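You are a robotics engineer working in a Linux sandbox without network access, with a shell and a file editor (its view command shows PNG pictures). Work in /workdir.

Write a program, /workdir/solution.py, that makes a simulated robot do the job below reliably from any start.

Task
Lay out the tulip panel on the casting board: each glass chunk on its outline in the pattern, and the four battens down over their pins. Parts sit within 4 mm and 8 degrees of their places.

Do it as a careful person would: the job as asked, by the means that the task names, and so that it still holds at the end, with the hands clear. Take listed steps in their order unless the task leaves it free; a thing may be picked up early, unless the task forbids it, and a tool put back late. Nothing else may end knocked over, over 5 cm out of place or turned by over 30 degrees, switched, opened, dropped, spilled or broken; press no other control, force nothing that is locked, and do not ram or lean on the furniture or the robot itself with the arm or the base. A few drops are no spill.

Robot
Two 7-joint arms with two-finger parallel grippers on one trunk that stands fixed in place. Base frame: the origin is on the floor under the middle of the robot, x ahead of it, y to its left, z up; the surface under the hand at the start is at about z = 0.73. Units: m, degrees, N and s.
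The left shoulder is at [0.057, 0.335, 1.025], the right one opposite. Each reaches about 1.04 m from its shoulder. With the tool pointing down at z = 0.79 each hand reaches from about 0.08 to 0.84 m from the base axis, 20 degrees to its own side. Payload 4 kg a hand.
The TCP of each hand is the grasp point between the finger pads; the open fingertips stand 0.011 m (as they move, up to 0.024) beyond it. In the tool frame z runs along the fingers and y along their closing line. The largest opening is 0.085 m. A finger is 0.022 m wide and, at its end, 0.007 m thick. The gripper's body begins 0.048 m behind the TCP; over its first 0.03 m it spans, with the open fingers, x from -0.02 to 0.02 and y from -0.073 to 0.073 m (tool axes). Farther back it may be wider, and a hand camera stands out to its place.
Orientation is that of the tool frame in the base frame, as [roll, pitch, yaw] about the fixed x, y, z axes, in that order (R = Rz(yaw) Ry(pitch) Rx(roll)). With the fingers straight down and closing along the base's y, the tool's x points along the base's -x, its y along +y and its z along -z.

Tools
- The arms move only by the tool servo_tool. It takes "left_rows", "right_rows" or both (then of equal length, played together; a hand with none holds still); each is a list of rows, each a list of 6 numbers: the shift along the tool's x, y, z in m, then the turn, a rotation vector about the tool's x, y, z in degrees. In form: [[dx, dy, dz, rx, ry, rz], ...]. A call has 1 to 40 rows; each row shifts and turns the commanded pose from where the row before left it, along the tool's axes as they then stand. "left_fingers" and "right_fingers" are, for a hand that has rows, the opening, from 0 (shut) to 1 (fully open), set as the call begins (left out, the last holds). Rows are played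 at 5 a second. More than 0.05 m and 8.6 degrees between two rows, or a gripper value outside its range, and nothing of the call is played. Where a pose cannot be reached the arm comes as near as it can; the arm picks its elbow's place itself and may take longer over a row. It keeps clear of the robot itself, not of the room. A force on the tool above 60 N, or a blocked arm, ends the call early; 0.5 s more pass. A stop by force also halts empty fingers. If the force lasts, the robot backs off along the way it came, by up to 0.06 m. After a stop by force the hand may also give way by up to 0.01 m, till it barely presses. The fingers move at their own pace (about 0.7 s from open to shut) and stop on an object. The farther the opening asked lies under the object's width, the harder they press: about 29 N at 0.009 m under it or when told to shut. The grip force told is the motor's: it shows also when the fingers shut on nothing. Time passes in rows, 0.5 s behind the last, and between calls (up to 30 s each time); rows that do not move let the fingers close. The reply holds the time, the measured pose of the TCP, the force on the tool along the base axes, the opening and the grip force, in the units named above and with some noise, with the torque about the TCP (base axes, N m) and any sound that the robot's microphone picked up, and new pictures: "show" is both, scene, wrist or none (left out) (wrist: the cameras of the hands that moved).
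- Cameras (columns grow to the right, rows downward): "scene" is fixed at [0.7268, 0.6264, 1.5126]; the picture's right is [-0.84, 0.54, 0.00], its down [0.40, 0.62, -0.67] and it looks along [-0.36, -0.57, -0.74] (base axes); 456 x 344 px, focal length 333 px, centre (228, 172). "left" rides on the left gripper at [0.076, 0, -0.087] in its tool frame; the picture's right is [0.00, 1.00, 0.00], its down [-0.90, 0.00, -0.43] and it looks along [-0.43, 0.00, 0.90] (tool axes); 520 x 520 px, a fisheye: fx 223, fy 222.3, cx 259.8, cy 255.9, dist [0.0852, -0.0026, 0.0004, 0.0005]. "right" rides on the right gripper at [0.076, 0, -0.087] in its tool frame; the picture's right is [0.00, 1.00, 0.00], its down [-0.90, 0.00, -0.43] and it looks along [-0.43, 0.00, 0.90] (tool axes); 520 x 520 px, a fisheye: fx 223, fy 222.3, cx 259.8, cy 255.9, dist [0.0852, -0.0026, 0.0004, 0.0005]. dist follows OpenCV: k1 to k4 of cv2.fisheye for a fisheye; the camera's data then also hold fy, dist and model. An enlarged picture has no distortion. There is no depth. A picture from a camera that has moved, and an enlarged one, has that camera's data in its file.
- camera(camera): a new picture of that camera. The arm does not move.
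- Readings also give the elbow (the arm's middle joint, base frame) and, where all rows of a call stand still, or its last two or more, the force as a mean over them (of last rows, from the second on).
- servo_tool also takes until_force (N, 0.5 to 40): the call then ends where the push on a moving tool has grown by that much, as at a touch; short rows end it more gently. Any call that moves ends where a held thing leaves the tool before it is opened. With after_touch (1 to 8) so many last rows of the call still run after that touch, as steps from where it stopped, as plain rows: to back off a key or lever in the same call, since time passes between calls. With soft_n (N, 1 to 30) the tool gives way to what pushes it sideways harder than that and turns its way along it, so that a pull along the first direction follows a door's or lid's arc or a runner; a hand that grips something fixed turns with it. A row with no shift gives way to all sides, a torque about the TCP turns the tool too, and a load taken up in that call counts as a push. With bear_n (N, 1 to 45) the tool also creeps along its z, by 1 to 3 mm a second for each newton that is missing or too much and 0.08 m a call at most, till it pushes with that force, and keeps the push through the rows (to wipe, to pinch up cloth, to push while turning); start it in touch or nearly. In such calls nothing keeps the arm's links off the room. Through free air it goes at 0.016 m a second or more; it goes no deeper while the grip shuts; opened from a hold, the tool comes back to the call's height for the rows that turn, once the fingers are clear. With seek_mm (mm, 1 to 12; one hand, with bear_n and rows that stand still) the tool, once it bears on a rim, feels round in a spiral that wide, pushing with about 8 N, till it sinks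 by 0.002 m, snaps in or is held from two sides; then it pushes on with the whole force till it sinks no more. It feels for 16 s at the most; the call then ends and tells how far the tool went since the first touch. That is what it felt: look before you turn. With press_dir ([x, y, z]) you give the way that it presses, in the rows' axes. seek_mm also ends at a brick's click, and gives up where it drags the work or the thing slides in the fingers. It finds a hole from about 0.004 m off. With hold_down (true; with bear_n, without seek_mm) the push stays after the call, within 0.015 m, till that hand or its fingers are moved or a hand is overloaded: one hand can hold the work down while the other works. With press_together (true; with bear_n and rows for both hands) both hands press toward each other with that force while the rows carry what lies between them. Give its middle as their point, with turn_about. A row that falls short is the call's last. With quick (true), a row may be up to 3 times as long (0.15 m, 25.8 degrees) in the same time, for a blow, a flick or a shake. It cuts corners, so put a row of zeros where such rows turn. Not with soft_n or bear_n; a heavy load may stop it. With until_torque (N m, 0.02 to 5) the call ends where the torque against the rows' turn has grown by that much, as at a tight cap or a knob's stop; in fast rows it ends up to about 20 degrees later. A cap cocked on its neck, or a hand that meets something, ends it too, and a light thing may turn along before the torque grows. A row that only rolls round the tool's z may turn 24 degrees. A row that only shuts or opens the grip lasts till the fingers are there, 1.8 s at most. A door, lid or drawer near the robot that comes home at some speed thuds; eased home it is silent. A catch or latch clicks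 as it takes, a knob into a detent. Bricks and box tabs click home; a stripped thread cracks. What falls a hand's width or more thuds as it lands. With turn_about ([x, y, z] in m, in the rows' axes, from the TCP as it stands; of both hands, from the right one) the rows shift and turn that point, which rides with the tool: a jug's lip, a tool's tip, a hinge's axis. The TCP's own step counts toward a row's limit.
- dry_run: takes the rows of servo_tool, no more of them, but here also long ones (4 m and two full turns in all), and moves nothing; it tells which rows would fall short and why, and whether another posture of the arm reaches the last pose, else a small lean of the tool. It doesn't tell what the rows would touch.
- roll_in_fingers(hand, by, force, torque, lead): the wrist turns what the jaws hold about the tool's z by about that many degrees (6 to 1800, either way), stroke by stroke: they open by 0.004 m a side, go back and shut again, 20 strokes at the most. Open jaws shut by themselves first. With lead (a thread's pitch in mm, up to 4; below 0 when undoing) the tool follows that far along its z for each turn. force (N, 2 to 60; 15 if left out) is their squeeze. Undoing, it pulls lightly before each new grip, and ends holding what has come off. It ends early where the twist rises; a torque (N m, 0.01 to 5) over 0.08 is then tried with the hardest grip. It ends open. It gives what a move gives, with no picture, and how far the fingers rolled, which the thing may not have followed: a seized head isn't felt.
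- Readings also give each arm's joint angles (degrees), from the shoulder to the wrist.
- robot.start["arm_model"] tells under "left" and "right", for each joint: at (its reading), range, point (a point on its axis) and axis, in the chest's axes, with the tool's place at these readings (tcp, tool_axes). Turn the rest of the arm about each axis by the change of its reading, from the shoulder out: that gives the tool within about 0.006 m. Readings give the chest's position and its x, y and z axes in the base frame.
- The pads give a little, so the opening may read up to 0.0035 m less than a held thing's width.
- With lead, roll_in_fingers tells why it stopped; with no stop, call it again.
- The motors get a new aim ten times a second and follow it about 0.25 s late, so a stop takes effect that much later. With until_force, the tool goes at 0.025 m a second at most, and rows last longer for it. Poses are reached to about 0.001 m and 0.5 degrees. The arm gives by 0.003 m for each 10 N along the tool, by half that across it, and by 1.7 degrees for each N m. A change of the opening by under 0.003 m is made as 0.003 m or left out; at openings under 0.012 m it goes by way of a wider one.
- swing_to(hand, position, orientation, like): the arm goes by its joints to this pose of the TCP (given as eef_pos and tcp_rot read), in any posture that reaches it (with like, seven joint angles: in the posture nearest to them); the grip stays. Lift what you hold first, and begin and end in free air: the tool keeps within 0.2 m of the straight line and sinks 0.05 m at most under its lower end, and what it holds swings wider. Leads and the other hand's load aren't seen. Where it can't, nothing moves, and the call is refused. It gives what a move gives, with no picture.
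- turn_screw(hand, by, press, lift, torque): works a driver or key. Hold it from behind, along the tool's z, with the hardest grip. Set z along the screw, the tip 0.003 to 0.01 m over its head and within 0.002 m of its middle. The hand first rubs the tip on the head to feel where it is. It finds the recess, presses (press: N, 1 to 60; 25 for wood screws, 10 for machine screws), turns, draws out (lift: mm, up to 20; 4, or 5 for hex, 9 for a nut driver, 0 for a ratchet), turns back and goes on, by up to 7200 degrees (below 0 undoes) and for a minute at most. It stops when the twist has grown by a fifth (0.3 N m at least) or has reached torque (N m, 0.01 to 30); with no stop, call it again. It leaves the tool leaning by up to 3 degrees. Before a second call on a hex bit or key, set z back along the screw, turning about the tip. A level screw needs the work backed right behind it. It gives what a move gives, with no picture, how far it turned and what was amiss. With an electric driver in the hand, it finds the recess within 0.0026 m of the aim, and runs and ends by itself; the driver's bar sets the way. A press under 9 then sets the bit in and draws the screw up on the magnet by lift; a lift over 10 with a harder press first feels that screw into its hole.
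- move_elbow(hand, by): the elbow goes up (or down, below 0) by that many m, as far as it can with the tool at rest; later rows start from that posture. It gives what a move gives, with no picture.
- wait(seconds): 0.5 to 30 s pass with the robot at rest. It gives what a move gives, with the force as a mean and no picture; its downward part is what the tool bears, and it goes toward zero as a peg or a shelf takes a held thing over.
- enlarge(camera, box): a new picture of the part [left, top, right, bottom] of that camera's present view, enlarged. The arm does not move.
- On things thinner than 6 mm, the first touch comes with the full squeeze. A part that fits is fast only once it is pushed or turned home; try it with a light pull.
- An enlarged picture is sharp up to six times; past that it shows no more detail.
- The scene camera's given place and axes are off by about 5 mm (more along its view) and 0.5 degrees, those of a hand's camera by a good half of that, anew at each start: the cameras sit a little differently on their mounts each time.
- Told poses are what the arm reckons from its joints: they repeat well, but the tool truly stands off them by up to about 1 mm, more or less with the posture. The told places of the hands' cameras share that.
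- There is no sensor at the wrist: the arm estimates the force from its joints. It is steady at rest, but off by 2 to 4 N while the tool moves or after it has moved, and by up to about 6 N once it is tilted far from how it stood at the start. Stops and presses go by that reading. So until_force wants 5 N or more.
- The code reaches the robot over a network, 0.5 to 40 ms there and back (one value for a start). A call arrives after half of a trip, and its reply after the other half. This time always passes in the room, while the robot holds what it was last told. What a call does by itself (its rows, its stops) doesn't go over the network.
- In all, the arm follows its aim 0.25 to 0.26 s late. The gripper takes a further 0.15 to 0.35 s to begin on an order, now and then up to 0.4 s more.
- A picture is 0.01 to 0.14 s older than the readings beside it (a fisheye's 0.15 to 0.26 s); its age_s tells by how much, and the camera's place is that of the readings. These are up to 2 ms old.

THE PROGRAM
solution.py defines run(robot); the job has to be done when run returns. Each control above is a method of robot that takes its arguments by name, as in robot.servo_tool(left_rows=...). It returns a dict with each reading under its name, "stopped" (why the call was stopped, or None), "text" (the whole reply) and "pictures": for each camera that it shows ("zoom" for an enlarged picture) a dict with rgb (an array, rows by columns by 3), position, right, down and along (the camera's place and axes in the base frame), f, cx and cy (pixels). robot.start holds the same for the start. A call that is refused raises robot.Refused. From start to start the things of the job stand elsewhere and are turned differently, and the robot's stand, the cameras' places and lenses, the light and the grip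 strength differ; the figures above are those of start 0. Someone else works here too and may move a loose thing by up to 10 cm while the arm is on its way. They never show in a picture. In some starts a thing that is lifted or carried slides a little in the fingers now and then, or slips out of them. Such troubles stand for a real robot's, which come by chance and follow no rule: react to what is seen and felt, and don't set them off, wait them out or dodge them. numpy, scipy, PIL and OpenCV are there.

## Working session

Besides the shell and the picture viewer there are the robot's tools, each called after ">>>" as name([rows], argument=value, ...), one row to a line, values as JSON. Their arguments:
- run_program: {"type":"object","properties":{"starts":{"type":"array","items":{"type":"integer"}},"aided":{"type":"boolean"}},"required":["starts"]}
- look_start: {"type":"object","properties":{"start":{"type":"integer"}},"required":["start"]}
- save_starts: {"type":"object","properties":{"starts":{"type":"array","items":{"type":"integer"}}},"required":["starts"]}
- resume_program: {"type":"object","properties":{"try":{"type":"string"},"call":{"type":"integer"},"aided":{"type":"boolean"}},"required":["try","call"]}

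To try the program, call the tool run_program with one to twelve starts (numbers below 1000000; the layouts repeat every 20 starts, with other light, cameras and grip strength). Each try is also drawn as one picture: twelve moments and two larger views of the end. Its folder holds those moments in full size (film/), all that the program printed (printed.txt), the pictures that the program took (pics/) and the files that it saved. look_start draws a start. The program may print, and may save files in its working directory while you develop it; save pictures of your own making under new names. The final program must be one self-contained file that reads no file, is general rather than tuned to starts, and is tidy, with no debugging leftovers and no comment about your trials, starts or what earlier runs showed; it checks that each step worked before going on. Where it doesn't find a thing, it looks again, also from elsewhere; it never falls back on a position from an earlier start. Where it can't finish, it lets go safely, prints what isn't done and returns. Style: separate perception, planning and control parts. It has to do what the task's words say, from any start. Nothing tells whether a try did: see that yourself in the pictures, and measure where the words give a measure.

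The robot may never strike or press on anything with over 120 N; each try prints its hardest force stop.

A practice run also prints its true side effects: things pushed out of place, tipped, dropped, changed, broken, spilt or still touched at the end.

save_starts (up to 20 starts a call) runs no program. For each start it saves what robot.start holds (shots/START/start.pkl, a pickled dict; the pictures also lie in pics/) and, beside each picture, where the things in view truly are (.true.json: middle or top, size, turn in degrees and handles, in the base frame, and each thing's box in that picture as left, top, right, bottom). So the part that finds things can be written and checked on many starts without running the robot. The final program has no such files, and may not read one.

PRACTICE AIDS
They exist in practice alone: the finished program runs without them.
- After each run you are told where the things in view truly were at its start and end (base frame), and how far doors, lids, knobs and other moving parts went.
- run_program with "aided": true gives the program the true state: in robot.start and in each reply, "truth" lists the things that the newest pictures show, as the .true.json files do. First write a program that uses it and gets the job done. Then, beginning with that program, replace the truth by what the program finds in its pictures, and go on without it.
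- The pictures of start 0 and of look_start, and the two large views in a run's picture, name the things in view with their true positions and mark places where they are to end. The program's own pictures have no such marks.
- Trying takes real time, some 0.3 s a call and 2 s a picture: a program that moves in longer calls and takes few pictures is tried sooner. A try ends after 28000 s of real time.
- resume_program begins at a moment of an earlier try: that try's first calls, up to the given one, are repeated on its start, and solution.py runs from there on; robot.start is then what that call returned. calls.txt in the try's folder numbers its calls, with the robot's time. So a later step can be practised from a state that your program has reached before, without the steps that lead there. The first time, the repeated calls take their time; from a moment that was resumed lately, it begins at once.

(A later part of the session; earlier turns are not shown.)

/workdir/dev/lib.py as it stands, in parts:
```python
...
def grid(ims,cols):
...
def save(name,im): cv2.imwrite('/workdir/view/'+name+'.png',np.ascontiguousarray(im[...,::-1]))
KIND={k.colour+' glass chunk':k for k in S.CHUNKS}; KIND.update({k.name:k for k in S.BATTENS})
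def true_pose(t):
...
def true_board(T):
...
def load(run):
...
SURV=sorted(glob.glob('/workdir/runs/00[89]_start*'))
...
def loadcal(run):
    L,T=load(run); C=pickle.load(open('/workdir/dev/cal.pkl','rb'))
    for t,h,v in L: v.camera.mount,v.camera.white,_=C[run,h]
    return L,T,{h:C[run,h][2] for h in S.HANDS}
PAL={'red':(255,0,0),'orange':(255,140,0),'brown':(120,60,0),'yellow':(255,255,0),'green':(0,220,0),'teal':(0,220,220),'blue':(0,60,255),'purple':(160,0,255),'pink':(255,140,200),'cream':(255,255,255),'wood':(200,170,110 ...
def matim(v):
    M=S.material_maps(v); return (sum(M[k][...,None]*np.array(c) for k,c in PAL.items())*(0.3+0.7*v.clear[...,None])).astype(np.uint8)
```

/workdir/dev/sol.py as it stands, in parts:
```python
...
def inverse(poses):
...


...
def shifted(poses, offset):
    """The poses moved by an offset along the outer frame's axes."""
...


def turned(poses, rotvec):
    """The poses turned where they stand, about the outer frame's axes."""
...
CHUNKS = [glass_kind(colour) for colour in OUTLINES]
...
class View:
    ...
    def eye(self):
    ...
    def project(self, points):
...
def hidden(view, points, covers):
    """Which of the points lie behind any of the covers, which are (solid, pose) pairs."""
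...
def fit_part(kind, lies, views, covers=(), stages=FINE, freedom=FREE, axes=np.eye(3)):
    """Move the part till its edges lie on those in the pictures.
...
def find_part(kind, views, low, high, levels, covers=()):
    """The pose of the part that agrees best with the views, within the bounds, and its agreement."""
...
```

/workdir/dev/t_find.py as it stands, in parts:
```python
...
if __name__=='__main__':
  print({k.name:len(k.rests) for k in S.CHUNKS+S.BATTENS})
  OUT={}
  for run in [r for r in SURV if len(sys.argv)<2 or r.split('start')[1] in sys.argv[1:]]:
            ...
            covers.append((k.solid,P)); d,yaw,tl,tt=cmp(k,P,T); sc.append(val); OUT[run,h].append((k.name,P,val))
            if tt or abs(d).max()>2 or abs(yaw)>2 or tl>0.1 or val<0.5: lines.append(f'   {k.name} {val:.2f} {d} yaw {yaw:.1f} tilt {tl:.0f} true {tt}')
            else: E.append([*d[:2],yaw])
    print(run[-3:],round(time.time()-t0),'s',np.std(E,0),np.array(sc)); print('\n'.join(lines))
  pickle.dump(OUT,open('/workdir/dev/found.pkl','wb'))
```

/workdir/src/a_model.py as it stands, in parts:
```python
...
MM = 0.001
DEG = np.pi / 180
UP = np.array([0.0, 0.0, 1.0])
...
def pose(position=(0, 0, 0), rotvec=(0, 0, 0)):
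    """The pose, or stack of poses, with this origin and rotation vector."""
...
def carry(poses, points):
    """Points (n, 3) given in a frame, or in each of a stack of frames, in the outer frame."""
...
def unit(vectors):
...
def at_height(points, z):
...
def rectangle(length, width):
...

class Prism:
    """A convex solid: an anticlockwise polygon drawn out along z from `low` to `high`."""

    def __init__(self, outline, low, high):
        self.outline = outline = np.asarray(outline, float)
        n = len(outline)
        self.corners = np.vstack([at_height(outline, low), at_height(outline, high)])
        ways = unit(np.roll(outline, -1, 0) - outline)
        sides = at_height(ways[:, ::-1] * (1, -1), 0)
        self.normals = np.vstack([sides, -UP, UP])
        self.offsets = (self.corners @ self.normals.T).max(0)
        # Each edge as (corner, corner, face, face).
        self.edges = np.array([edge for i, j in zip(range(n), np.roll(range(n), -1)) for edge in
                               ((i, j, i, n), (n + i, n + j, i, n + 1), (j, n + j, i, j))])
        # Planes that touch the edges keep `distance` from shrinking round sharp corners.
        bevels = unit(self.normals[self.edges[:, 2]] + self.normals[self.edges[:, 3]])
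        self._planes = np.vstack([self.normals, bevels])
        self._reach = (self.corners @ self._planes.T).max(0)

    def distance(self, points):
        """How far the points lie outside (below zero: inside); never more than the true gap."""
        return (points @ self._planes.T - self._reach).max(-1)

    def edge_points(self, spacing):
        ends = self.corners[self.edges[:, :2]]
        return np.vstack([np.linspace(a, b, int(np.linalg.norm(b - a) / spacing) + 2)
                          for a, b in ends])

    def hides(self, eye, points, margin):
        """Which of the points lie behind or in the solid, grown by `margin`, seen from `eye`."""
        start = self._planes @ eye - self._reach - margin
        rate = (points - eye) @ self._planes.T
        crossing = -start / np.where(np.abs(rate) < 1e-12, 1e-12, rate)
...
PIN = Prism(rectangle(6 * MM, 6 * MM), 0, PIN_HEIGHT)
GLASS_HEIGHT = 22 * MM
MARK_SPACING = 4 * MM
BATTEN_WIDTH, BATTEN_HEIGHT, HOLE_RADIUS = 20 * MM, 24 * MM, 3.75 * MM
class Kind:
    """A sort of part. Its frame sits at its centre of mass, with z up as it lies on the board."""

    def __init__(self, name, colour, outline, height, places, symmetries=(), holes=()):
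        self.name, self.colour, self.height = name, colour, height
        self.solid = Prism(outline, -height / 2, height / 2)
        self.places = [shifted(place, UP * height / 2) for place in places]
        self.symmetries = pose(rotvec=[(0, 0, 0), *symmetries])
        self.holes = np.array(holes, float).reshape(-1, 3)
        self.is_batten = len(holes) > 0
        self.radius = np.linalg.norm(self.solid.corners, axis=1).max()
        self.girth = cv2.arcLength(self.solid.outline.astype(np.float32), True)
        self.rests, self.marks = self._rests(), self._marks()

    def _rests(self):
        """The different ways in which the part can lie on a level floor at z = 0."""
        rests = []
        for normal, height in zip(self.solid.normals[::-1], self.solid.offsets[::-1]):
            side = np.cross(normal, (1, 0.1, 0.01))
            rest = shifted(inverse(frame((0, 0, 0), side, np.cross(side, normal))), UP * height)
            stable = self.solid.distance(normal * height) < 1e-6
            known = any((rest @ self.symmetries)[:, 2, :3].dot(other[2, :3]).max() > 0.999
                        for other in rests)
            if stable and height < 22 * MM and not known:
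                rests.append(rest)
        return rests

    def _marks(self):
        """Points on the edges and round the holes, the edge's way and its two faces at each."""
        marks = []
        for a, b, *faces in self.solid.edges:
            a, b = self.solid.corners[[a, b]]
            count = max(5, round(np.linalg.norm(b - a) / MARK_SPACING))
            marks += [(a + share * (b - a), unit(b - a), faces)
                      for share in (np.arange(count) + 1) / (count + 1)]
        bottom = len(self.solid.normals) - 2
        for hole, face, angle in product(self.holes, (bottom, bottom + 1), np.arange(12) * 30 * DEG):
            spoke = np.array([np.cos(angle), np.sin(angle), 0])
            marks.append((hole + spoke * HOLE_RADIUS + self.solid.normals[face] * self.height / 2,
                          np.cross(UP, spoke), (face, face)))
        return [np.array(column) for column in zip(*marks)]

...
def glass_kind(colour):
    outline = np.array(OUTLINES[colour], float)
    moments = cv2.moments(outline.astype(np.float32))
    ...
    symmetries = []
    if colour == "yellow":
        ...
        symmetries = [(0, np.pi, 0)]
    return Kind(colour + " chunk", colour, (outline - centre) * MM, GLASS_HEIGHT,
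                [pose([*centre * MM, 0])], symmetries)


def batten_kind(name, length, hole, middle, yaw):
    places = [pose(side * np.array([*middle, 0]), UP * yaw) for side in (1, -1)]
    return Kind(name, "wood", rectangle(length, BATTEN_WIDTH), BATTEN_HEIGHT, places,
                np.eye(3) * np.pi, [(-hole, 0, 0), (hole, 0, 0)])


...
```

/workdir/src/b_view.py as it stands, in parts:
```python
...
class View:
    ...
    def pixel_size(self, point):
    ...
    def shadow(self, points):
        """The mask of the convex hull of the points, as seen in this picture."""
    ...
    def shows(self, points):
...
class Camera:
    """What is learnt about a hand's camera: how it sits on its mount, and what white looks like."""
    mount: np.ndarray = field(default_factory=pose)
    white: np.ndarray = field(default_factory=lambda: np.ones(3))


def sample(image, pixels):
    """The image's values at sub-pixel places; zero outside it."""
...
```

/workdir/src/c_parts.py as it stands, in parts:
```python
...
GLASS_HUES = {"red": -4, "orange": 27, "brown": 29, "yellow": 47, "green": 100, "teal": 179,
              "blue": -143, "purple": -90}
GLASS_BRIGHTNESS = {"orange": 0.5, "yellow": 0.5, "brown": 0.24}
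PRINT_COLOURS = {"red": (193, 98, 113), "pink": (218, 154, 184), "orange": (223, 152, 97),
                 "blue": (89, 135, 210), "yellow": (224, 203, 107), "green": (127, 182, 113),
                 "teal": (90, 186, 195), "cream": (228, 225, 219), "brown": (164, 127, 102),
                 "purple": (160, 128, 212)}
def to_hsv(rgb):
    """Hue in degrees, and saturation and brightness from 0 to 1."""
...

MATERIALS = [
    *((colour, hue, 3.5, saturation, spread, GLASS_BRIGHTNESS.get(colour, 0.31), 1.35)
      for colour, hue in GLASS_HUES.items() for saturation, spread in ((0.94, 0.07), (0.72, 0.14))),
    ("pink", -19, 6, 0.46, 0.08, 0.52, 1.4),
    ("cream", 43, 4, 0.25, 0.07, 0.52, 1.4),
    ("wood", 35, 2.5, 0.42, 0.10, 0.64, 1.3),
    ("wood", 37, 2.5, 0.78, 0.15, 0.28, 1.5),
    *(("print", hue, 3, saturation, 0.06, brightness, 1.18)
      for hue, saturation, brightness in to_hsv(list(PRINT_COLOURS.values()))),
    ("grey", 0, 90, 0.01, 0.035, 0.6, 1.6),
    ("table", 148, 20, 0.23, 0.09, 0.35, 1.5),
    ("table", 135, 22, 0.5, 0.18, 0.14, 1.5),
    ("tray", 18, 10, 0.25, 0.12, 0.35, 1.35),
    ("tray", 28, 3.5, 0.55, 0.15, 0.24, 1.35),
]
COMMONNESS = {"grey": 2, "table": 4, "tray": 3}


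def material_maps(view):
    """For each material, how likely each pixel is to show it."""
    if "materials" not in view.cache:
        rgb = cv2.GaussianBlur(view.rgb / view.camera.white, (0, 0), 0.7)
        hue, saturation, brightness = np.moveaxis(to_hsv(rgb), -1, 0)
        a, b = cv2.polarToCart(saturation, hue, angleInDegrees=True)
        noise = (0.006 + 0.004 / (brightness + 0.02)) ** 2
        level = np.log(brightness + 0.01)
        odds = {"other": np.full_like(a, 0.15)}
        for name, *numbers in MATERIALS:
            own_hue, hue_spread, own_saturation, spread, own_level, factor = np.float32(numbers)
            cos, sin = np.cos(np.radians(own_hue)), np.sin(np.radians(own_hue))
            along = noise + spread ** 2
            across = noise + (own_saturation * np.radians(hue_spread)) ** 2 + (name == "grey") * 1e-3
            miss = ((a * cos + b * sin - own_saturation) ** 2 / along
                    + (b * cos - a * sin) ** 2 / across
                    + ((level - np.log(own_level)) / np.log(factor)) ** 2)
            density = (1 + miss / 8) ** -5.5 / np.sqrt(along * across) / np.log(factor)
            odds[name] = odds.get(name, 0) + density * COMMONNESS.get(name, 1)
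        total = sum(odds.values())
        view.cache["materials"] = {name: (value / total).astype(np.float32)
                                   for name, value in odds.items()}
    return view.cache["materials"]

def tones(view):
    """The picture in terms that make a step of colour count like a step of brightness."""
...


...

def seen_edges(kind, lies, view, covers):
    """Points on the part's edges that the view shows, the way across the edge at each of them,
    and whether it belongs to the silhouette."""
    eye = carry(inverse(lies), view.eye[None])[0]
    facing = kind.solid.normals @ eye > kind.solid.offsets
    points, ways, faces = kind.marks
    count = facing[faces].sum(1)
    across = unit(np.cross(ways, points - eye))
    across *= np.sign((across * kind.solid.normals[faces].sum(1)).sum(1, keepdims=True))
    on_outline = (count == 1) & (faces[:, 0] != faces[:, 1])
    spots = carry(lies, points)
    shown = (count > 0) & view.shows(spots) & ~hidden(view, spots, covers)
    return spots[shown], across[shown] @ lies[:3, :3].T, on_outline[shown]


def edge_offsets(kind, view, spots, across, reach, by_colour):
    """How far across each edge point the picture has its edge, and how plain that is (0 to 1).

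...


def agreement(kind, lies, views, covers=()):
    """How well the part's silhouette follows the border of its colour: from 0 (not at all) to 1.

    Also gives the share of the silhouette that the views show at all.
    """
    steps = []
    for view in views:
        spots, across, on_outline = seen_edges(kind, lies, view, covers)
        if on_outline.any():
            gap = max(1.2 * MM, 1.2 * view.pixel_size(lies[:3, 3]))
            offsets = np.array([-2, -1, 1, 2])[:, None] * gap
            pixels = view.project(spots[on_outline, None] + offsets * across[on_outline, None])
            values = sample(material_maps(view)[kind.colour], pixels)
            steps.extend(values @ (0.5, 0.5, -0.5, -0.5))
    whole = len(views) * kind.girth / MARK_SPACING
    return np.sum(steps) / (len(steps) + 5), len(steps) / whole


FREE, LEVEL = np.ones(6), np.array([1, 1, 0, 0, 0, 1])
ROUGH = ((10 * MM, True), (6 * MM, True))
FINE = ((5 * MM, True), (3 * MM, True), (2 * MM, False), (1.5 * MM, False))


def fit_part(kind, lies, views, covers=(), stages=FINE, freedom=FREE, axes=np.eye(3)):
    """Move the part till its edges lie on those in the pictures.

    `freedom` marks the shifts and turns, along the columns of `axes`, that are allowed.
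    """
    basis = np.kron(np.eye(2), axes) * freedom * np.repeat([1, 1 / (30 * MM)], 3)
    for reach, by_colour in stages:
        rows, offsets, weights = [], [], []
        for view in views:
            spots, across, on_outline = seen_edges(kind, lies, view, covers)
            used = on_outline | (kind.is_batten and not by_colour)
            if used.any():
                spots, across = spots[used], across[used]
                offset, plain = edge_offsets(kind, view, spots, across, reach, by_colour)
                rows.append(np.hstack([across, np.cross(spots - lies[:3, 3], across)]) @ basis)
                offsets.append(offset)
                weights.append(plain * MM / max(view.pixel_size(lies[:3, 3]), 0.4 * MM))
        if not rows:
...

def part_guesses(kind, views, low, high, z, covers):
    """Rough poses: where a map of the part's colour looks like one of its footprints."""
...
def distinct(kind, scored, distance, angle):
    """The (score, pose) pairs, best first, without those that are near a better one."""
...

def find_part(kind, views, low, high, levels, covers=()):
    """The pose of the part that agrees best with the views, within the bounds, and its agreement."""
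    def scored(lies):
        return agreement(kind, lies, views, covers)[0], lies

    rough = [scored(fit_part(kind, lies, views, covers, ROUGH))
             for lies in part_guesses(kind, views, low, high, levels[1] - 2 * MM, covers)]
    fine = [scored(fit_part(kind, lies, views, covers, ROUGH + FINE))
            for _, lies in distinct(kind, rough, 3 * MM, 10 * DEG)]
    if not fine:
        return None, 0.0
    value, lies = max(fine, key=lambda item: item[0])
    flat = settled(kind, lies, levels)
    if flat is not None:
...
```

View /workdir/view/a.png

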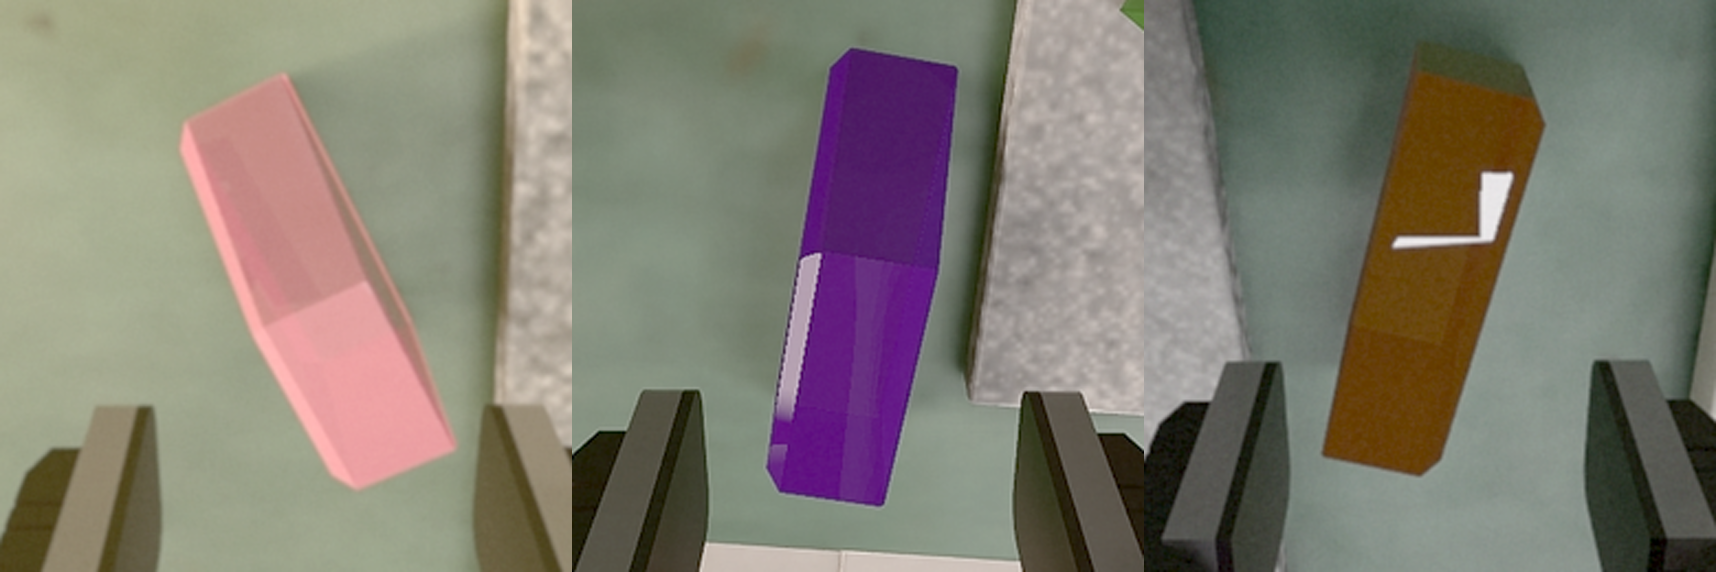

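```bash
cd /workdir; python - <<'E'
s=open('/workdir/src/a_model.py').read()
a=s.index("class Prism:"); b=s.index("        # Planes that touch")
s=s[:a]+'''class Prism:
    """A convex solid: an anticlockwise polygon drawn out along z from `low` to `high`.

    A `chamfer` (height, smaller polygon) takes off the top edges. The faces are numbered:
    bottom, top, sides, chamfers.
    """

    def __init__(self, outline, low, high, chamfer=None):
        self.outline = outline = np.asarray(outline, float)
        rings = [at_height(outline, low), at_height(outline, high)]
        if chamfer is not None:
            rings[1:] = at_height(outline, high - chamfer[0]), at_height(chamfer[1], high)
        n = len(outline)
        self.corners = np.vstack(rings)
        self.normals = np.vstack([-UP, UP, *(unit(np.cross(np.roll(lower, -1, 0) - lower, upper - lower))
                                            for lower, upper in zip(rings, rings[1:]))])
        self.offsets = (self.corners @ self.normals.T).max(0)
        edges = []  # Each as (corner, corner, face, face).
        for ring, i in product(range(len(rings)), range(n)):
            here, after, is_last = ring * n + i, ring * n + (i + 1) % n, ring == len(rings) - 1
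            edges.append((here, after, 2 + here - n if ring else 0, 1 if is_last else 2 + here))
            if not is_last:
                edges.append((after, after + n, 2 + here, 2 + after))
        self.edges = np.array(edges)
'''+s[b:]
s=s.replace('''    def __init__(self, name, colour, outline, height, places, symmetries=(), holes=()):
        self.name, self.colour, self.height = name, colour, height
        self.solid = Prism(outline, -height / 2, height / 2)
''','''    def __init__(self, name, colour, solid, places, symmetries=(), holes=()):
        self.name, self.colour, self.solid = name, colour, solid
        self.height = height = solid.offsets[:2].sum()
''')
s=s.replace("zip(self.solid.normals[::-1], self.solid.offsets[::-1])","zip(self.solid.normals, self.solid.offsets)")
s=s.replace('''        bottom = len(self.solid.normals) - 2
        for hole, face, angle in product(self.holes, (bottom, bottom + 1), np.arange(12) * 30 * DEG):''','''        for hole, face, angle in product(self.holes, (0, 1), np.arange(12) * 30 * DEG):''')
s=s.replace('''            count = max(5, round(np.linalg.norm(b - a) / MARK_SPACING))
''','''            count = round(np.linalg.norm(b - a) / MARK_SPACING) - 1
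''')
s=s.replace('''    return Kind(colour + " chunk", colour, (outline - centre) * MM, GLASS_HEIGHT,
                [pose([*centre * MM, 0])], symmetries)''','''    outline = (outline - centre) * MM
    solid = Prism(outline, -GLASS_HEIGHT / 2, GLASS_HEIGHT / 2, (CHAMFER, outline * TOP_SCALE))
    return Kind(colour + " chunk", colour, solid, [pose([*centre * MM, 0])], symmetries)''')
s=s.replace('''    return Kind(name, "wood", rectangle(length, BATTEN_WIDTH), BATTEN_HEIGHT, places,
                np.eye(3) * np.pi, [(-hole, 0, 0), (hole, 0, 0)])''','''    solid = Prism(rectangle(length, BATTEN_WIDTH), -BATTEN_HEIGHT / 2, BATTEN_HEIGHT / 2)
    return Kind(name, "wood", solid, places, np.eye(3) * np.pi, [(-hole, 0, 0), (hole, 0, 0)])''')
s=s.replace("GLASS_HEIGHT = 22 * MM\n","GLASS_HEIGHT, CHAMFER, TOP_SCALE = 22 * MM, 3 * MM, 0.88\n")
open('/workdir/src/a_model.py','w').write(s)
E
python - <<'E'
import sys; sys.path.insert(0,'/workdir/dev')
from lib import *
F=pickle.load(open('/workdir/dev/found.pkl','rb'))
ims=[]
for run,name,g in (('008_start3','pink',0),('009_start25','purple',0),('009_start35','brown',0),('009_start35','orange',2),('008_start3','blue',0),('008_start3','green',0)):
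    run='/workdir/runs/'+run; L,T,B=loadcal(run); k=KIND[name+' glass chunk']
    C=[v for tag,h,v in L if tag.startswith('close') and h=='left']
    t=[t for t in T if t['name'].startswith(name)][0]
    v=min(C,key=lambda v:np.linalg.norm(v.project(np.array(t['centre']))-[260,200]))
    if t['tilt']:
        V=[v for tag,h,v in L if tag=='survey' and h=='left']+[v]
        P,_=S.find_part(k,V,np.array(t['centre'][:2])-0.05,np.array(t['centre'][:2])+0.05,[0.73,0.74,0.748])
    else: P=true_pose(t)
    P=S.fit_part(k,P,[v],freedom=S.LEVEL)
    c=v.project(P[:3,3]); K=3
    im=cv2.resize((255*(v.rgb/255.)**0.6).astype(np.uint8),None,fx=K,fy=K,interpolation=cv2.INTER_CUBIC)
    for p in v.project(S.carry(P,k.solid.corners)): cv2.circle(im,tuple(np.round((p+.5)*K-.5).astype(int)),2,(0,255,255),-1)
    im=np.pad(im,((400,400),(400,400),(0,0))); x,y=(c*K).astype(int)+400; ims.append(im[y-300:y+300,x-280:x+280])
save('a',grid(ims,3))
E
```

```text
Traceback (most recent call last):
ValueError: not enough values to unpack (expected 2, got 0)

During handling of the above exception, another exception occurred:

Traceback (most recent call last):
  File "<stdin>", line 14, in <module>
  File "/workdir/dev/sol.py", line 693, in fit_part
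    spots, across, on_outline = seen_edges(kind, lies, view, covers)
                                ~~~~~~~~~~^^^^^^^^^^^^^^^^^^^^^^^^^^
  File "/workdir/dev/sol.py", line 625, in seen_edges
    eye = carry(inverse(lies), view.eye[None])[0]
                ~~~~~~~^^^^^^
  File "/workdir/dev/sol.py", line 47, in inverse
    return np.linalg.inv(poses)
           ~~~~~~~~~~~~~^^^^^^^
numpy.linalg.LinAlgError: 0-dimensional array given. Array must be at least two-dimensional
```

View /workdir/view/a.png

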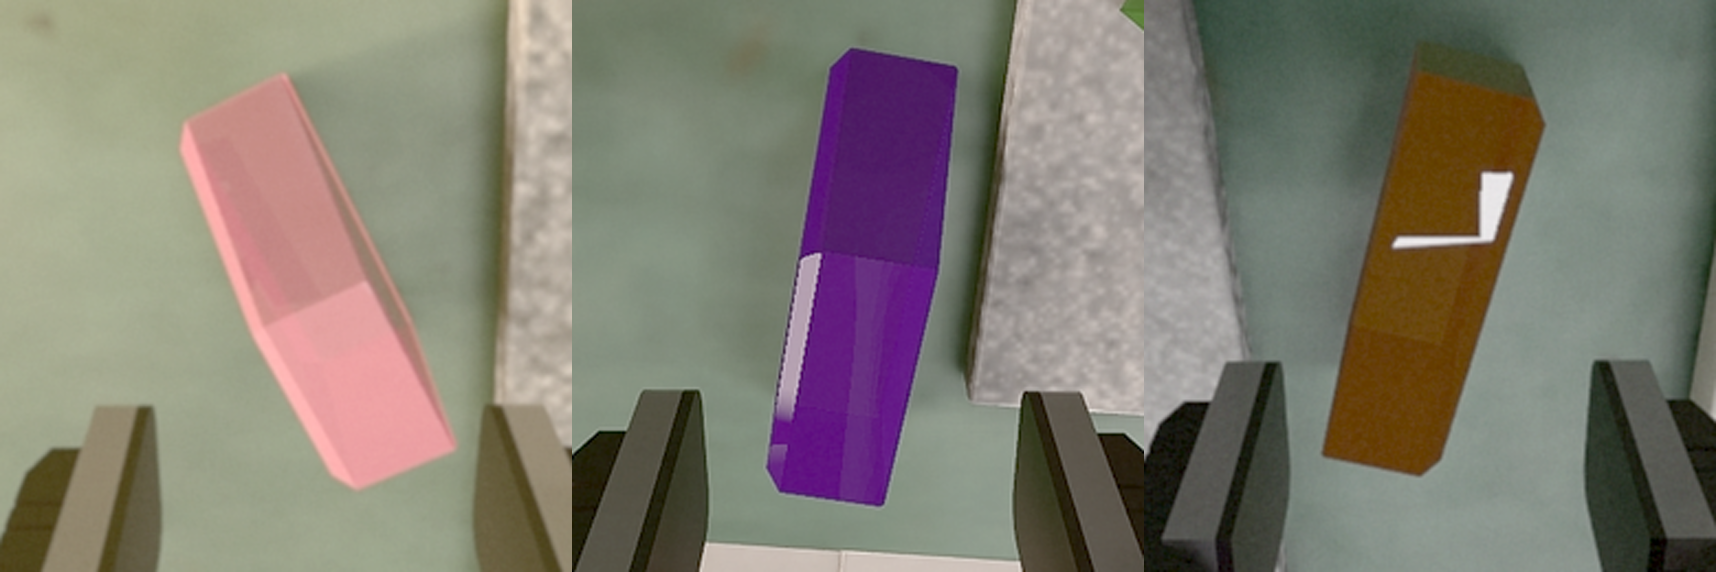

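```bash
cd /workdir; python - <<'E'
s=open('/workdir/src/c_parts.py').read()
a=s.index("MATERIALS = ["); b=s.index("def tones(")
s=s[:a]+'''MATERIALS = [
    *((colour, hue, 3.5, saturation, spread, GLASS_BRIGHTNESS.get(colour, 0.31), 1.35)
      for colour, hue in GLASS_HUES.items() for saturation, spread in ((0.94, 0.07), (0.72, 0.14))),
    ("pink", -17, 8, 0.46, 0.08, 0.52, 1.4),
    ("cream", 43, 4, 0.25, 0.07, 0.52, 1.4),
    ("wood", 35, 2.5, 0.42, 0.10, 0.64, 1.3),
    ("wood", 37, 2.5, 0.78, 0.15, 0.28, 1.5),
    ("grey", 0, 180, 0.01, 0.035, 0.6, 1.6),
    ("table", 148, 20, 0.23, 0.09, 0.35, 1.5),
    ("table", 135, 22, 0.5, 0.18, 0.14, 1.5),
    ("tray", 18, 10, 0.25, 0.12, 0.35, 1.35),
    ("tray", 28, 3.5, 0.55, 0.15, 0.24, 1.35),
]
COMMONNESS = {"grey": 2, "table": 4, "tray": 3}


def likelihood(shades, *material):
    """How well pixels, given as two chroma values and a brightness, suit a material."""
    hue, hue_spread, saturation, spread, brightness, factor = np.float32(material)
    a, b, seen = shades
    cos, sin = np.cos(np.radians(hue)), np.sin(np.radians(hue))
    noise = (0.006 + 0.004 / seen) ** 2
    along, across = noise + spread ** 2, noise + (saturation * np.radians(hue_spread)) ** 2
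    miss = ((a * cos + b * sin - saturation) ** 2 / along + (b * cos - a * sin) ** 2 / across
            + (np.log(seen / brightness) / np.log(factor)) ** 2)
    return (1 + miss / 8) ** -5.5 / np.sqrt(along * across) / np.log(factor)


def material_maps(view):
    """For each material, how likely each pixel is to show it."""
    if "materials" not in view.cache:
        rgb = cv2.GaussianBlur(view.rgb / view.camera.white, (0, 0), 0.7)
        hue, saturation, brightness = np.moveaxis(to_hsv(rgb), -1, 0)
        shades = np.array([*cv2.polarToCart(saturation, hue, angleInDegrees=True), brightness + 0.02])
        odds = {"other": np.full_like(hue, 0.15)}
        for name, *material in MATERIALS:
            odds[name] = odds.get(name, 0) + likelihood(shades, *material) * COMMONNESS.get(name, 1)
        for chunk in CHUNKS:
            outline = at_height(chunk.solid.outline * 1.25, -chunk.height / 2)
            printed = view.shadow(carry(view.camera.board @ chunk.places[0], outline)) > 0
            hue, saturation, brightness = to_hsv(PRINT_COLOURS[chunk.colour])
            odds["other"][printed] += likelihood(shades[:, printed], hue, 3, saturation, 0.06,
                                                 brightness, 1.2)
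        total = sum(odds.values())
        view.cache["materials"] = {name: value / total for name, value in odds.items()}
    return view.cache["materials"]


'''+s[b:]
open('/workdir/src/c_parts.py','w').write(s)
s=open('/workdir/src/b_view.py').read()
s=s.replace('''    """What is learnt about a hand's camera: how it sits on its mount, and what white looks like."""
    mount: np.ndarray = field(default_factory=pose)
''','''    """What is learnt about a hand's camera: its seat, its white, and where it sees the board."""
    mount: np.ndarray = field(default_factory=pose)
    board: np.ndarray = field(default_factory=pose)
''')
open('/workdir/src/b_view.py','w').write(s)
s=open('/workdir/dev/lib.py').read()
s=s.replace("v.camera.mount,v.camera.white,_=","v.camera.mount,v.camera.white,v.camera.board=").replace("'print':(70,70,70),'other':(0,0,90)","'other':(50,50,70)")
open('/workdir/dev/lib.py','w').write(s)
E
cat > dev/t_graze.py <<'E'
from lib import *
from collections import defaultdict
D=defaultdict(list)
for run in SURV:
    L,T,B=loadcal(run)
    for tag,h,v in L:
        if h=='left' and tag[:5] in('close','surve'):
            for t in T:
                if 'chunk' in t['name'] and t['tilt']==0:
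                    k=KIND[t['name']]; P=S.shifted(true_pose(t),B['left'][:3,3]-true_board(T)[:3,3]); o=k.solid.outline
                    mid=S.carry(P,S.at_height((o+np.roll(o,-1,0))/2,-0.003)); n=k.solid.normals[2:2+len(o)]@P[:3,:3].T
                    cos=(S.unit(v.eye-mid)*n).sum(1); ok=v.shows(mid)&(cos*0.019>2.5*v.pixel_size(P[:3,3]))
                    if ok.any():
                        p=S.sample(S.material_maps(v)[k.colour],v.project(mid[ok])); D[k.colour]+=list(zip(cos[ok],p))
                    c=S.carry(P,np.array([[0,0,0.011]]))
                    if v.shows(c)[0]: D[k.colour].append((1,S.sample(S.material_maps(v)[k.colour],v.project(c))[0]))
        v.cache={}
bins=[0,.1,.15,.2,.25,.3,.4,.5,.99,1.1]; print(bins)
for c,x in D.items():
    x=np.array(x); print(f'{c:7s}',' '.join('%.2f(%2d)'%(np.median(x[m,1]) if m.any() else -1,m.sum()) for m in [(x[:,0]>=a)&(x[:,0]<b) for a,b in zip(bins,bins[1:])]))
E
python dev/t_graze.py
```

```text
[0, 0.1, 0.15, 0.2, 0.25, 0.3, 0.4, 0.5, 0.99, 1.1]
red     0.00( 5) 0.02( 8) 0.03( 2) 0.25(12) 0.32( 7) 0.98( 9) 1.00(12) 1.00(15) 1.00(43)
orange  0.00( 1) 0.38( 2) 0.21( 4) -1.00( 0) 0.15( 2) 0.55(10) 0.51(14) 0.71(12) 0.95(40)
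cream   0.22( 4) 0.35( 7) 0.27( 1) 0.46( 5) 0.47(11) 0.73( 7) 0.78(12) 0.76(10) 0.91(48)
green   0.00( 1) 0.35( 2) -1.00( 0) 0.01( 9) 0.50( 6) 0.60(16) 0.91(10) 0.99(16) 1.00(35)
teal    -1.00( 0) -1.00( 0) 0.14( 2) 0.39( 5) 0.65( 3) 0.98( 5) 0.98(15) 1.00(10) 1.00(34)
yellow  0.42( 3) 0.17( 1) 0.25( 3) 0.57( 8) 0.85(19) 0.97(40) 0.99(18) 1.00( 1) 1.00(34)
blue    1.00( 1) -1.00( 0) 0.47( 1) 0.75( 5) 0.84( 5) 1.00( 7) 1.00(12) 1.00( 4) 1.00(32)
brown   -1.00( 0) -1.00( 0) 0.00( 1) 0.01( 5) 0.11( 3) 0.27(12) 0.25( 8) 0.76( 8) 0.84(35)
purple  0.00( 1) -1.00( 0) 0.06( 1) 0.78( 1) 0.83( 2) 0.98( 3) 1.00( 3) 1.00(10) 1.00(15)
pink    -1.00( 0) -1.00( 0) 0.91( 1) -1.00( 0) 0.69( 3) 0.96( 9) -1.00( 0) 0.98( 5) 1.00(12)
```

```bash
cd /workdir; python - <<'E'
s=open('/workdir/src/c_parts.py').read()
s=s.replace('''        total = sum(odds.values())
        view.cache["materials"] = {name: value / total for name, value in odds.items()}
''','''        # Glass seldom lies against wood or other glass, so those count little against it.
        plain = odds.pop("other") + odds.pop("grey") + odds.pop("table")
        tray = odds.pop("tray")
        rivals = sum(odds.values()) + tray
        view.cache["materials"] = {
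            name: own / (plain + own + 0.2 * (rivals - own) + (0.8 * tray if name == "wood" else 0))
            for name, own in odds.items()}
''')
a=s.index("def seen_edges("); b=s.index("def edge_offsets(")
s=s[:a]+'''def seen_edges(kind, lies, view, covers):
    """Points on the part's edges that the view shows, the way across the edge at each of them,
    and how surely the part's colour ends there."""
    eye = carry(inverse(lies), view.eye[None])[0]
    facing = (kind.solid.normals @ eye - kind.solid.offsets) / np.linalg.norm(eye)
    # Glass seen at a grazing angle mirrors its surroundings and loses its colour.
    coloured = 1.0 * (facing > 0) if kind.is_batten else np.clip((facing - 0.14) / 0.22, 0, 1)
    points, ways, faces = kind.marks
    across = unit(np.cross(ways, points - eye))
    across *= np.sign((across * points).sum(1, keepdims=True))
    border = np.abs(coloured[faces[:, 0]] - coloured[faces[:, 1]])
    spots = carry(lies, points)
    shown = (facing[faces].max(1) > 0) & view.shows(spots) & ~hidden(view, spots, covers)
    return spots[shown], across[shown] @ lies[:3, :3].T, border[shown]


'''+s[b:]
open('/workdir/src/c_parts.py','w').write(s)
s=open('/workdir/dev/lib.py').read()
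s=s.replace(",'other':(50,50,70)","")
s=s.replace("return (sum(M[k][...,None]*np.array(c) for k,c in PAL.items())*","return (sum(M[k][...,None]*np.array(c) for k,c in PAL.items()).clip(0,255)*")
open('/workdir/dev/lib.py','w').write(s)
E
cat > dev/t_off.py <<'E'
from lib import *
from collections import defaultdict
D=defaultdict(list)
for run in SURV:
    L,T,B=loadcal(run)
    for tag,h,v in L:
        if tag[:5] in('close','surve') and not tag.endswith('raw'):
            for t in T:
                if t['name'] in KIND and t['tilt']==0 and ('chunk' in t['name'])==(h=='left'):
                    k=KIND[t['name']]; P=S.shifted(true_pose(t),B[h][:3,3]-true_board(T)[:3,3])
                    sp,ac,bo=S.seen_edges(k,P,v,()); m=bo>0.95
                    if m.sum()<8: continue
                    top=(sp[m,2]>0.752)
                    for byc in (True,False):
                        off,pl=S.edge_offsets(k,v,sp[m],ac[m],0.003,byc)
                        for tp in (True,False):
                            D[k.colour,tag[:5],byc,tp]+=list(off[(top==tp)&(pl>0.05)]*1000)
        v.cache={}
print('median offset (mad) mm: survey colour top/bottom, grad top/bottom | close ...')
for c in PAL:
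    print(f'{c:7s}',' '.join('%5.2f(%.2f)'%(np.median(x),np.median(abs(x-np.median(x)))) if len(x) else '     -     ' for x in [np.array(D[c,tg,b,tp]) for tg in('surve','close') for b in (True,False) for tp in (True,False)]))
E
python dev/t_off.py
```

```text
median offset (mad) mm: survey colour top/bottom, grad top/bottom | close ...
red     -0.23(0.54) -0.49(0.46) -1.10(0.51) -0.98(0.29) -0.16(0.37) -0.25(0.25) -0.48(0.38) -0.44(0.29)
orange  -0.12(0.61) -0.72(0.60) -0.54(0.59) -0.76(0.53) -0.14(0.57) -0.94(0.39) -0.30(0.63) -1.05(0.18)
brown   -1.27(0.54) -1.75(0.56) -0.85(0.53) -0.96(0.66) -0.23(0.20) -0.66(0.62) -0.09(0.16) -0.42(0.56)
yellow   0.28(0.51) -0.06(0.49) -0.41(0.42) -0.61(0.28)  0.58(0.48) -0.36(0.25)  0.31(0.44) -0.83(0.18)
green   -0.33(0.60) -1.59(0.69) -0.71(0.44) -1.22(0.54)  0.14(0.38) -0.83(0.34)  0.10(0.37) -0.81(0.36)
teal    -0.34(0.48) -0.97(0.64) -0.68(0.51) -0.94(0.57)  0.04(0.22) -0.74(0.37) -0.04(0.22) -0.76(0.39)
blue     0.67(0.53)  0.04(0.39) -0.54(0.63) -0.87(0.27) -0.02(0.38) -0.08(0.32) -0.41(0.23) -0.28(0.31)
purple   0.34(0.38) -0.39(0.44) -0.55(0.43) -1.16(0.38) -0.08(0.25) -0.15(0.24) -0.32(0.22) -0.50(0.34)
pink     0.25(0.45)  0.21(0.22)  0.28(0.36) -0.07(0.34)  0.24(0.00)  0.05(0.06) -0.20(0.00) -0.17(0.08)
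cream    0.55(0.54) -0.15(0.65)  0.13(0.44) -0.02(0.52)  0.55(0.39) -0.36(0.21)  0.49(0.41) -0.41(0.20)
wood     0.62(0.69)  0.33(1.04)  0.47(0.50) -0.12(0.79)  0.14(0.45) -0.06(0.59)  0.12(0.41) -0.15(0.52)
```

```bash
cd /workdir; python - <<'E'
s=open('/workdir/src/c_parts.py').read()
a=s.index("def agreement("); b=s.index("def part_guesses(")
s=s[:a]+'''def agreement(kind, lies, views, covers=()):
    """How well the part's silhouette follows the border of its colour: from 0 (not at all) to 1."""
    total, count = 0.0, 5.0
    for view in views:
        spots, across, border = seen_edges(kind, lies, view, covers)
        if len(spots):
            gap = max(1.0 * MM, 1.0 * view.pixel_size(lies[:3, 3]))
            offsets = np.array([-2.2, -1, 1, 2.2])[:, None] * gap
            values = sample(material_maps(view)[kind.colour],
                            view.project(spots[:, None] + offsets * across[:, None]))
            total += border ** 2 @ values @ (0.5, 0.5, -0.5, -0.5)
            count += border @ border
    return total / count


FREE, LEVEL = np.ones(6), np.array([1, 1, 0, 0, 0, 1])
ROUGH, FINE = np.array([10, 6]) * MM, np.array([5, 3, 2, 2]) * MM


def fit_part(kind, lies, views, covers=(), reaches=FINE, freedom=FREE, axes=np.eye(3)):
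    """Move the part till its edges lie on those in the pictures, looked for within each reach.

    `freedom` marks the shifts and turns, along the columns of `axes`, that are allowed.
    """
    basis = np.kron(np.eye(2), axes) * freedom * np.repeat([1, 1 / (30 * MM)], 3)
    for reach in reaches:
        by_colour = not kind.is_batten or reach > 3 * MM
        rows, offsets, weights = [], [], []
        for view in views:
            spots, across, border = seen_edges(kind, lies, view, covers)
            if len(spots):
                offset, plain = edge_offsets(kind, view, spots, across, reach, by_colour)
                motion = np.hstack([across, np.cross(spots - lies[:3, 3], across)]) @ basis
                rows.append(np.column_stack([motion, border]))  # Blur swells or shrinks a shape.
                offsets.append(offset)
                weights.append(plain * (border ** 2 if by_colour else 1)
                               * MM / max(view.pixel_size(lies[:3, 3]), 0.4 * MM))
        if not rows:
            break
        rows, offsets, weights = np.vstack(rows), np.hstack(offsets), np.hstack(weights)
        damping = np.diag([0.1] * 6 + [weights.sum() * (1 if reach > 3 * MM else 0.1) + 1])
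        change = np.zeros(7)
        for tolerance in reach * np.array([1, 0.5, 0.35, 0.35]):
            trust = weights / (1 + ((rows @ change - offsets) / tolerance) ** 2)
            change = np.linalg.solve(rows.T * trust @ rows + damping, rows.T * trust @ offsets)
        change = basis @ change[:6]
        lies = turned(shifted(lies, change[:3]), change[3:])
    return lies


def laid_flat(kind, lies, levels):
    """The part laid on its lowest face, on the nearest of the levels."""
    downward = kind.solid.normals @ lies[:3, :3].T
    face = downward[:, 2].argmin()
    heights = np.array(levels) + kind.solid.offsets[face]
    height = heights[np.abs(heights - lies[2, 3]).argmin()]
    return shifted(turned(lies, np.cross(downward[face], -UP)), UP * (height - lies[2, 3]))


'''+s[b:]
a=s.index("def find_part(")
s=s[:a]+'''def find_part(kind, views, low, high, levels, covers=()):
    """The pose of the part that agrees best with the views, within the bounds, and its agreement."""
    def scored(lies, *how):
        lies = fit_part(kind, lies, views, covers, *how)
        return agreement(kind, lies, views, covers), lies

    guesses = part_guesses(kind, views, low, high, levels[1] - 2 * MM, covers)
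    found = [(0.0, None)]
    for _, lies in distinct(kind, [scored(lies, ROUGH) for lies in guesses], 3 * MM, 10 * DEG):
        value, lies = scored(lies, np.r_[ROUGH[1], FINE])
        found += [(value - TILT_DOUBT, lies), scored(laid_flat(kind, lies, levels), FINE, LEVEL)]
    return max(found, key=lambda item: item[0])[::-1]
'''
s=s.replace("FREE, LEVEL = ","TILT_DOUBT = 0.03\nFREE, LEVEL = ")
open('/workdir/src/c_parts.py','w').write(s)
s=open('/workdir/dev/t_find.py').read()
s=s.replace("tl>0.1 or val<0.5","tl>0.5 or val<0.4").replace("abs(d).max()>2 or abs(yaw)>2","abs(d).max()>2.5 or abs(yaw)>3").replace("  print({k.name:len(k.rests) for k in S.CHUNKS+S.BATTENS})\n","")
s=s.replace("{k.name} {val:.2f} {d} yaw {yaw:.1f} tilt {tl:.0f} true {tt}","{k.name[:6]} {val:.2f} {d.round().astype(int)} y{yaw:.0f} t{tl:.0f}/{tt}").replace("print('\\n'.join(lines))","print(''.join(lines))")
open('/workdir/dev/t_find.py','w').write(s)
E
python dev/t_find.py 0 3 22 24 25 > /tmp/a.txt & python dev/t_find.py 30 31 33 35 37 > /tmp/b.txt; wait; cat /tmp/a.txt /tmp/b.txt
```

```text
rt0 26 s [1.11 0.31 0.33] [0.84 0.65 0.78 0.79 0.73 0.68 0.59 0.7  0.56 0.82 0.64 0.64 0.75 0.64]
   pink c 0.84 [-3  1 -1] y-2 t31/30   yellow 0.73 [-1  1  0] y-9 t0/0   cream  0.68 [ 0 -1  2] y-0 t1/0   brown  0.56 [ -2  -1 -10] y-1 t90/0   purple 0.82 [-2 -1  3] y-1 t0/11
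rt3 26 s [0.54 0.61 0.92] [0.65 0.72 0.79 0.84 0.81 0.57 0.8  0.67 0.47 0.8  0.46 0.38 0.44 0.35]
   pink c 0.65 [0 1 0] y-175 t90/90   cream  0.57 [ 3  1 -1] y158 t90/0   brown  0.47 [ 3  1 -7] y1 t19/0   long b 0.38 [ 1 -1  0] y-1 t0/0   short  0.35 [1 0 0] y-1 t0/0
t22 26 s [1.33 0.41 0.38] [0.79 0.78 0.79 0.83 0.78 0.66 0.74 0.84 0.5  0.88 0.75 0.71 0.73 0.73]
   pink c 0.79 [ 3 -1  0] y0 t0/0   orange 0.78 [0 0 0] y2 t6/0   blue c 0.83 [0 0 2] y-0 t1/0   yellow 0.78 [1 0 0] y4 t0/0   short  0.73 [-1  0  1] y0 t13/13
t24 27 s [0.31 0.31 0.41] [0.87 0.85 0.85 0.81 0.76 0.75 0.86 0.9  0.65 0.9  0.52 0.47 0.43 0.36]
   pink c 0.87 [-1 -2  0] y-1 t15/15   blue c 0.81 [ 0 -3 -1] y-0 t4/0   long b 0.52 [-107  -85  -12] y10 t90/0   long b 0.47 [ 1  2 -2] y-0 t90/0   short  0.43 [14 78 10] y-10 t90/90   short  0.36 [ 60 -76   0] y-1 t0/0
t25 26 s [0.33 0.36 1.02] [0.86 0.87 0.87 0.77 0.8  0.78 0.89 0.82 0.65 0.9  0.6  0.54 0.64 0.42]
   blue c 0.77 [1 0 1] y-0 t4/0   purple 0.90 [1 0 0] y0 t90/90   long b 0.60 [ 1  1 -2] y-0 t90/0   long b 0.54 [ 1  0 -2] y-0 t90/0   short  0.64 [ 0 -1 -2] y-0 t17/13
t30 26 s [0.41 0.56 0.3 ] [0.82 0.81 0.88 0.82 0.82 0.72 0.51 0.84 0.62 0.8  0.71 0.67 0.71 0.69]
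   pink c 0.82 [ 0 -1 -2] y0 t35/34   blue c 0.82 [ 0 -2 -1] y-0 t5/0   yellow 0.82 [ 0 -1  0] y7 t0/0   green  0.51 [ 4  1 -2] y-2 t30/12   purple 0.80 [-1 -1 -2] y1 t13/13   short  0.71 [-1  0  0] y0 t12/12
t31 26 s [0.46 0.48 1.03] [0.83 0.76 0.86 0.83 0.81 0.74 0.67 0.86 0.52 0.88 0.73 0.69 0.79 0.69]
   blue c 0.83 [ 0  0 -1] y0 t4/0   green  0.67 [0 2 0] y0 t15/0   purple 0.88 [-1  0  0] y0 t4/0   short  0.79 [ 0 -1 -1] y0 t10/11
t33 26 s [0.66 0.51 0.72] [0.86 0.74 0.84 0.74 0.8  0.73 0.68 0.75 0.49 0.88 0.73 0.69 0.78 0.64]
   pink c 0.86 [ 1  0 -1] y0 t25/22   blue c 0.74 [ 2 -1  1] y1 t9/0   green  0.68 [ 2  2 -5] y-2 t25/0   brown  0.49 [ 7 -1  1] y-180 t90/0   purple 0.88 [ 0 -1  0] y0 t22/23   short  0.78 [ 1 -1  0] y-0 t90/90
t35 27 s [0.22 0.67 0.17] [0.91 0.63 0.87 0.81 0.81 0.82 0.78 0.84 0.62 0.92 0.62 0.59 0.66 0.5 ]
   pink c 0.91 [ 0  1 -1] y-0 t22/21   yellow 0.81 [0 1 0] y-5 t0/0   green  0.78 [-1  1  0] y0 t1/0   brown  0.62 [1 1 1] y0 t90/90   long b 0.59 [ 1 -1  3] y-0 t89/0   short  0.66 [ 1 -1  0] y-0 t69/22
t37 26 s [0.74 0.61 0.48] [0.86 0.73 0.87 0.83 0.84 0.72 0.84 0.89 0.49 0.8  0.61 0.57 0.71 0.59]
   purple 0.80 [0 1 3] y0 t8/15   long b 0.61 [ 1 -1 -2] y-0 t90/0   long b 0.57 [ 1  0 -2] y-0 t90/0   short  0.71 [ 0 -1  0] y-0 t9/9
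```

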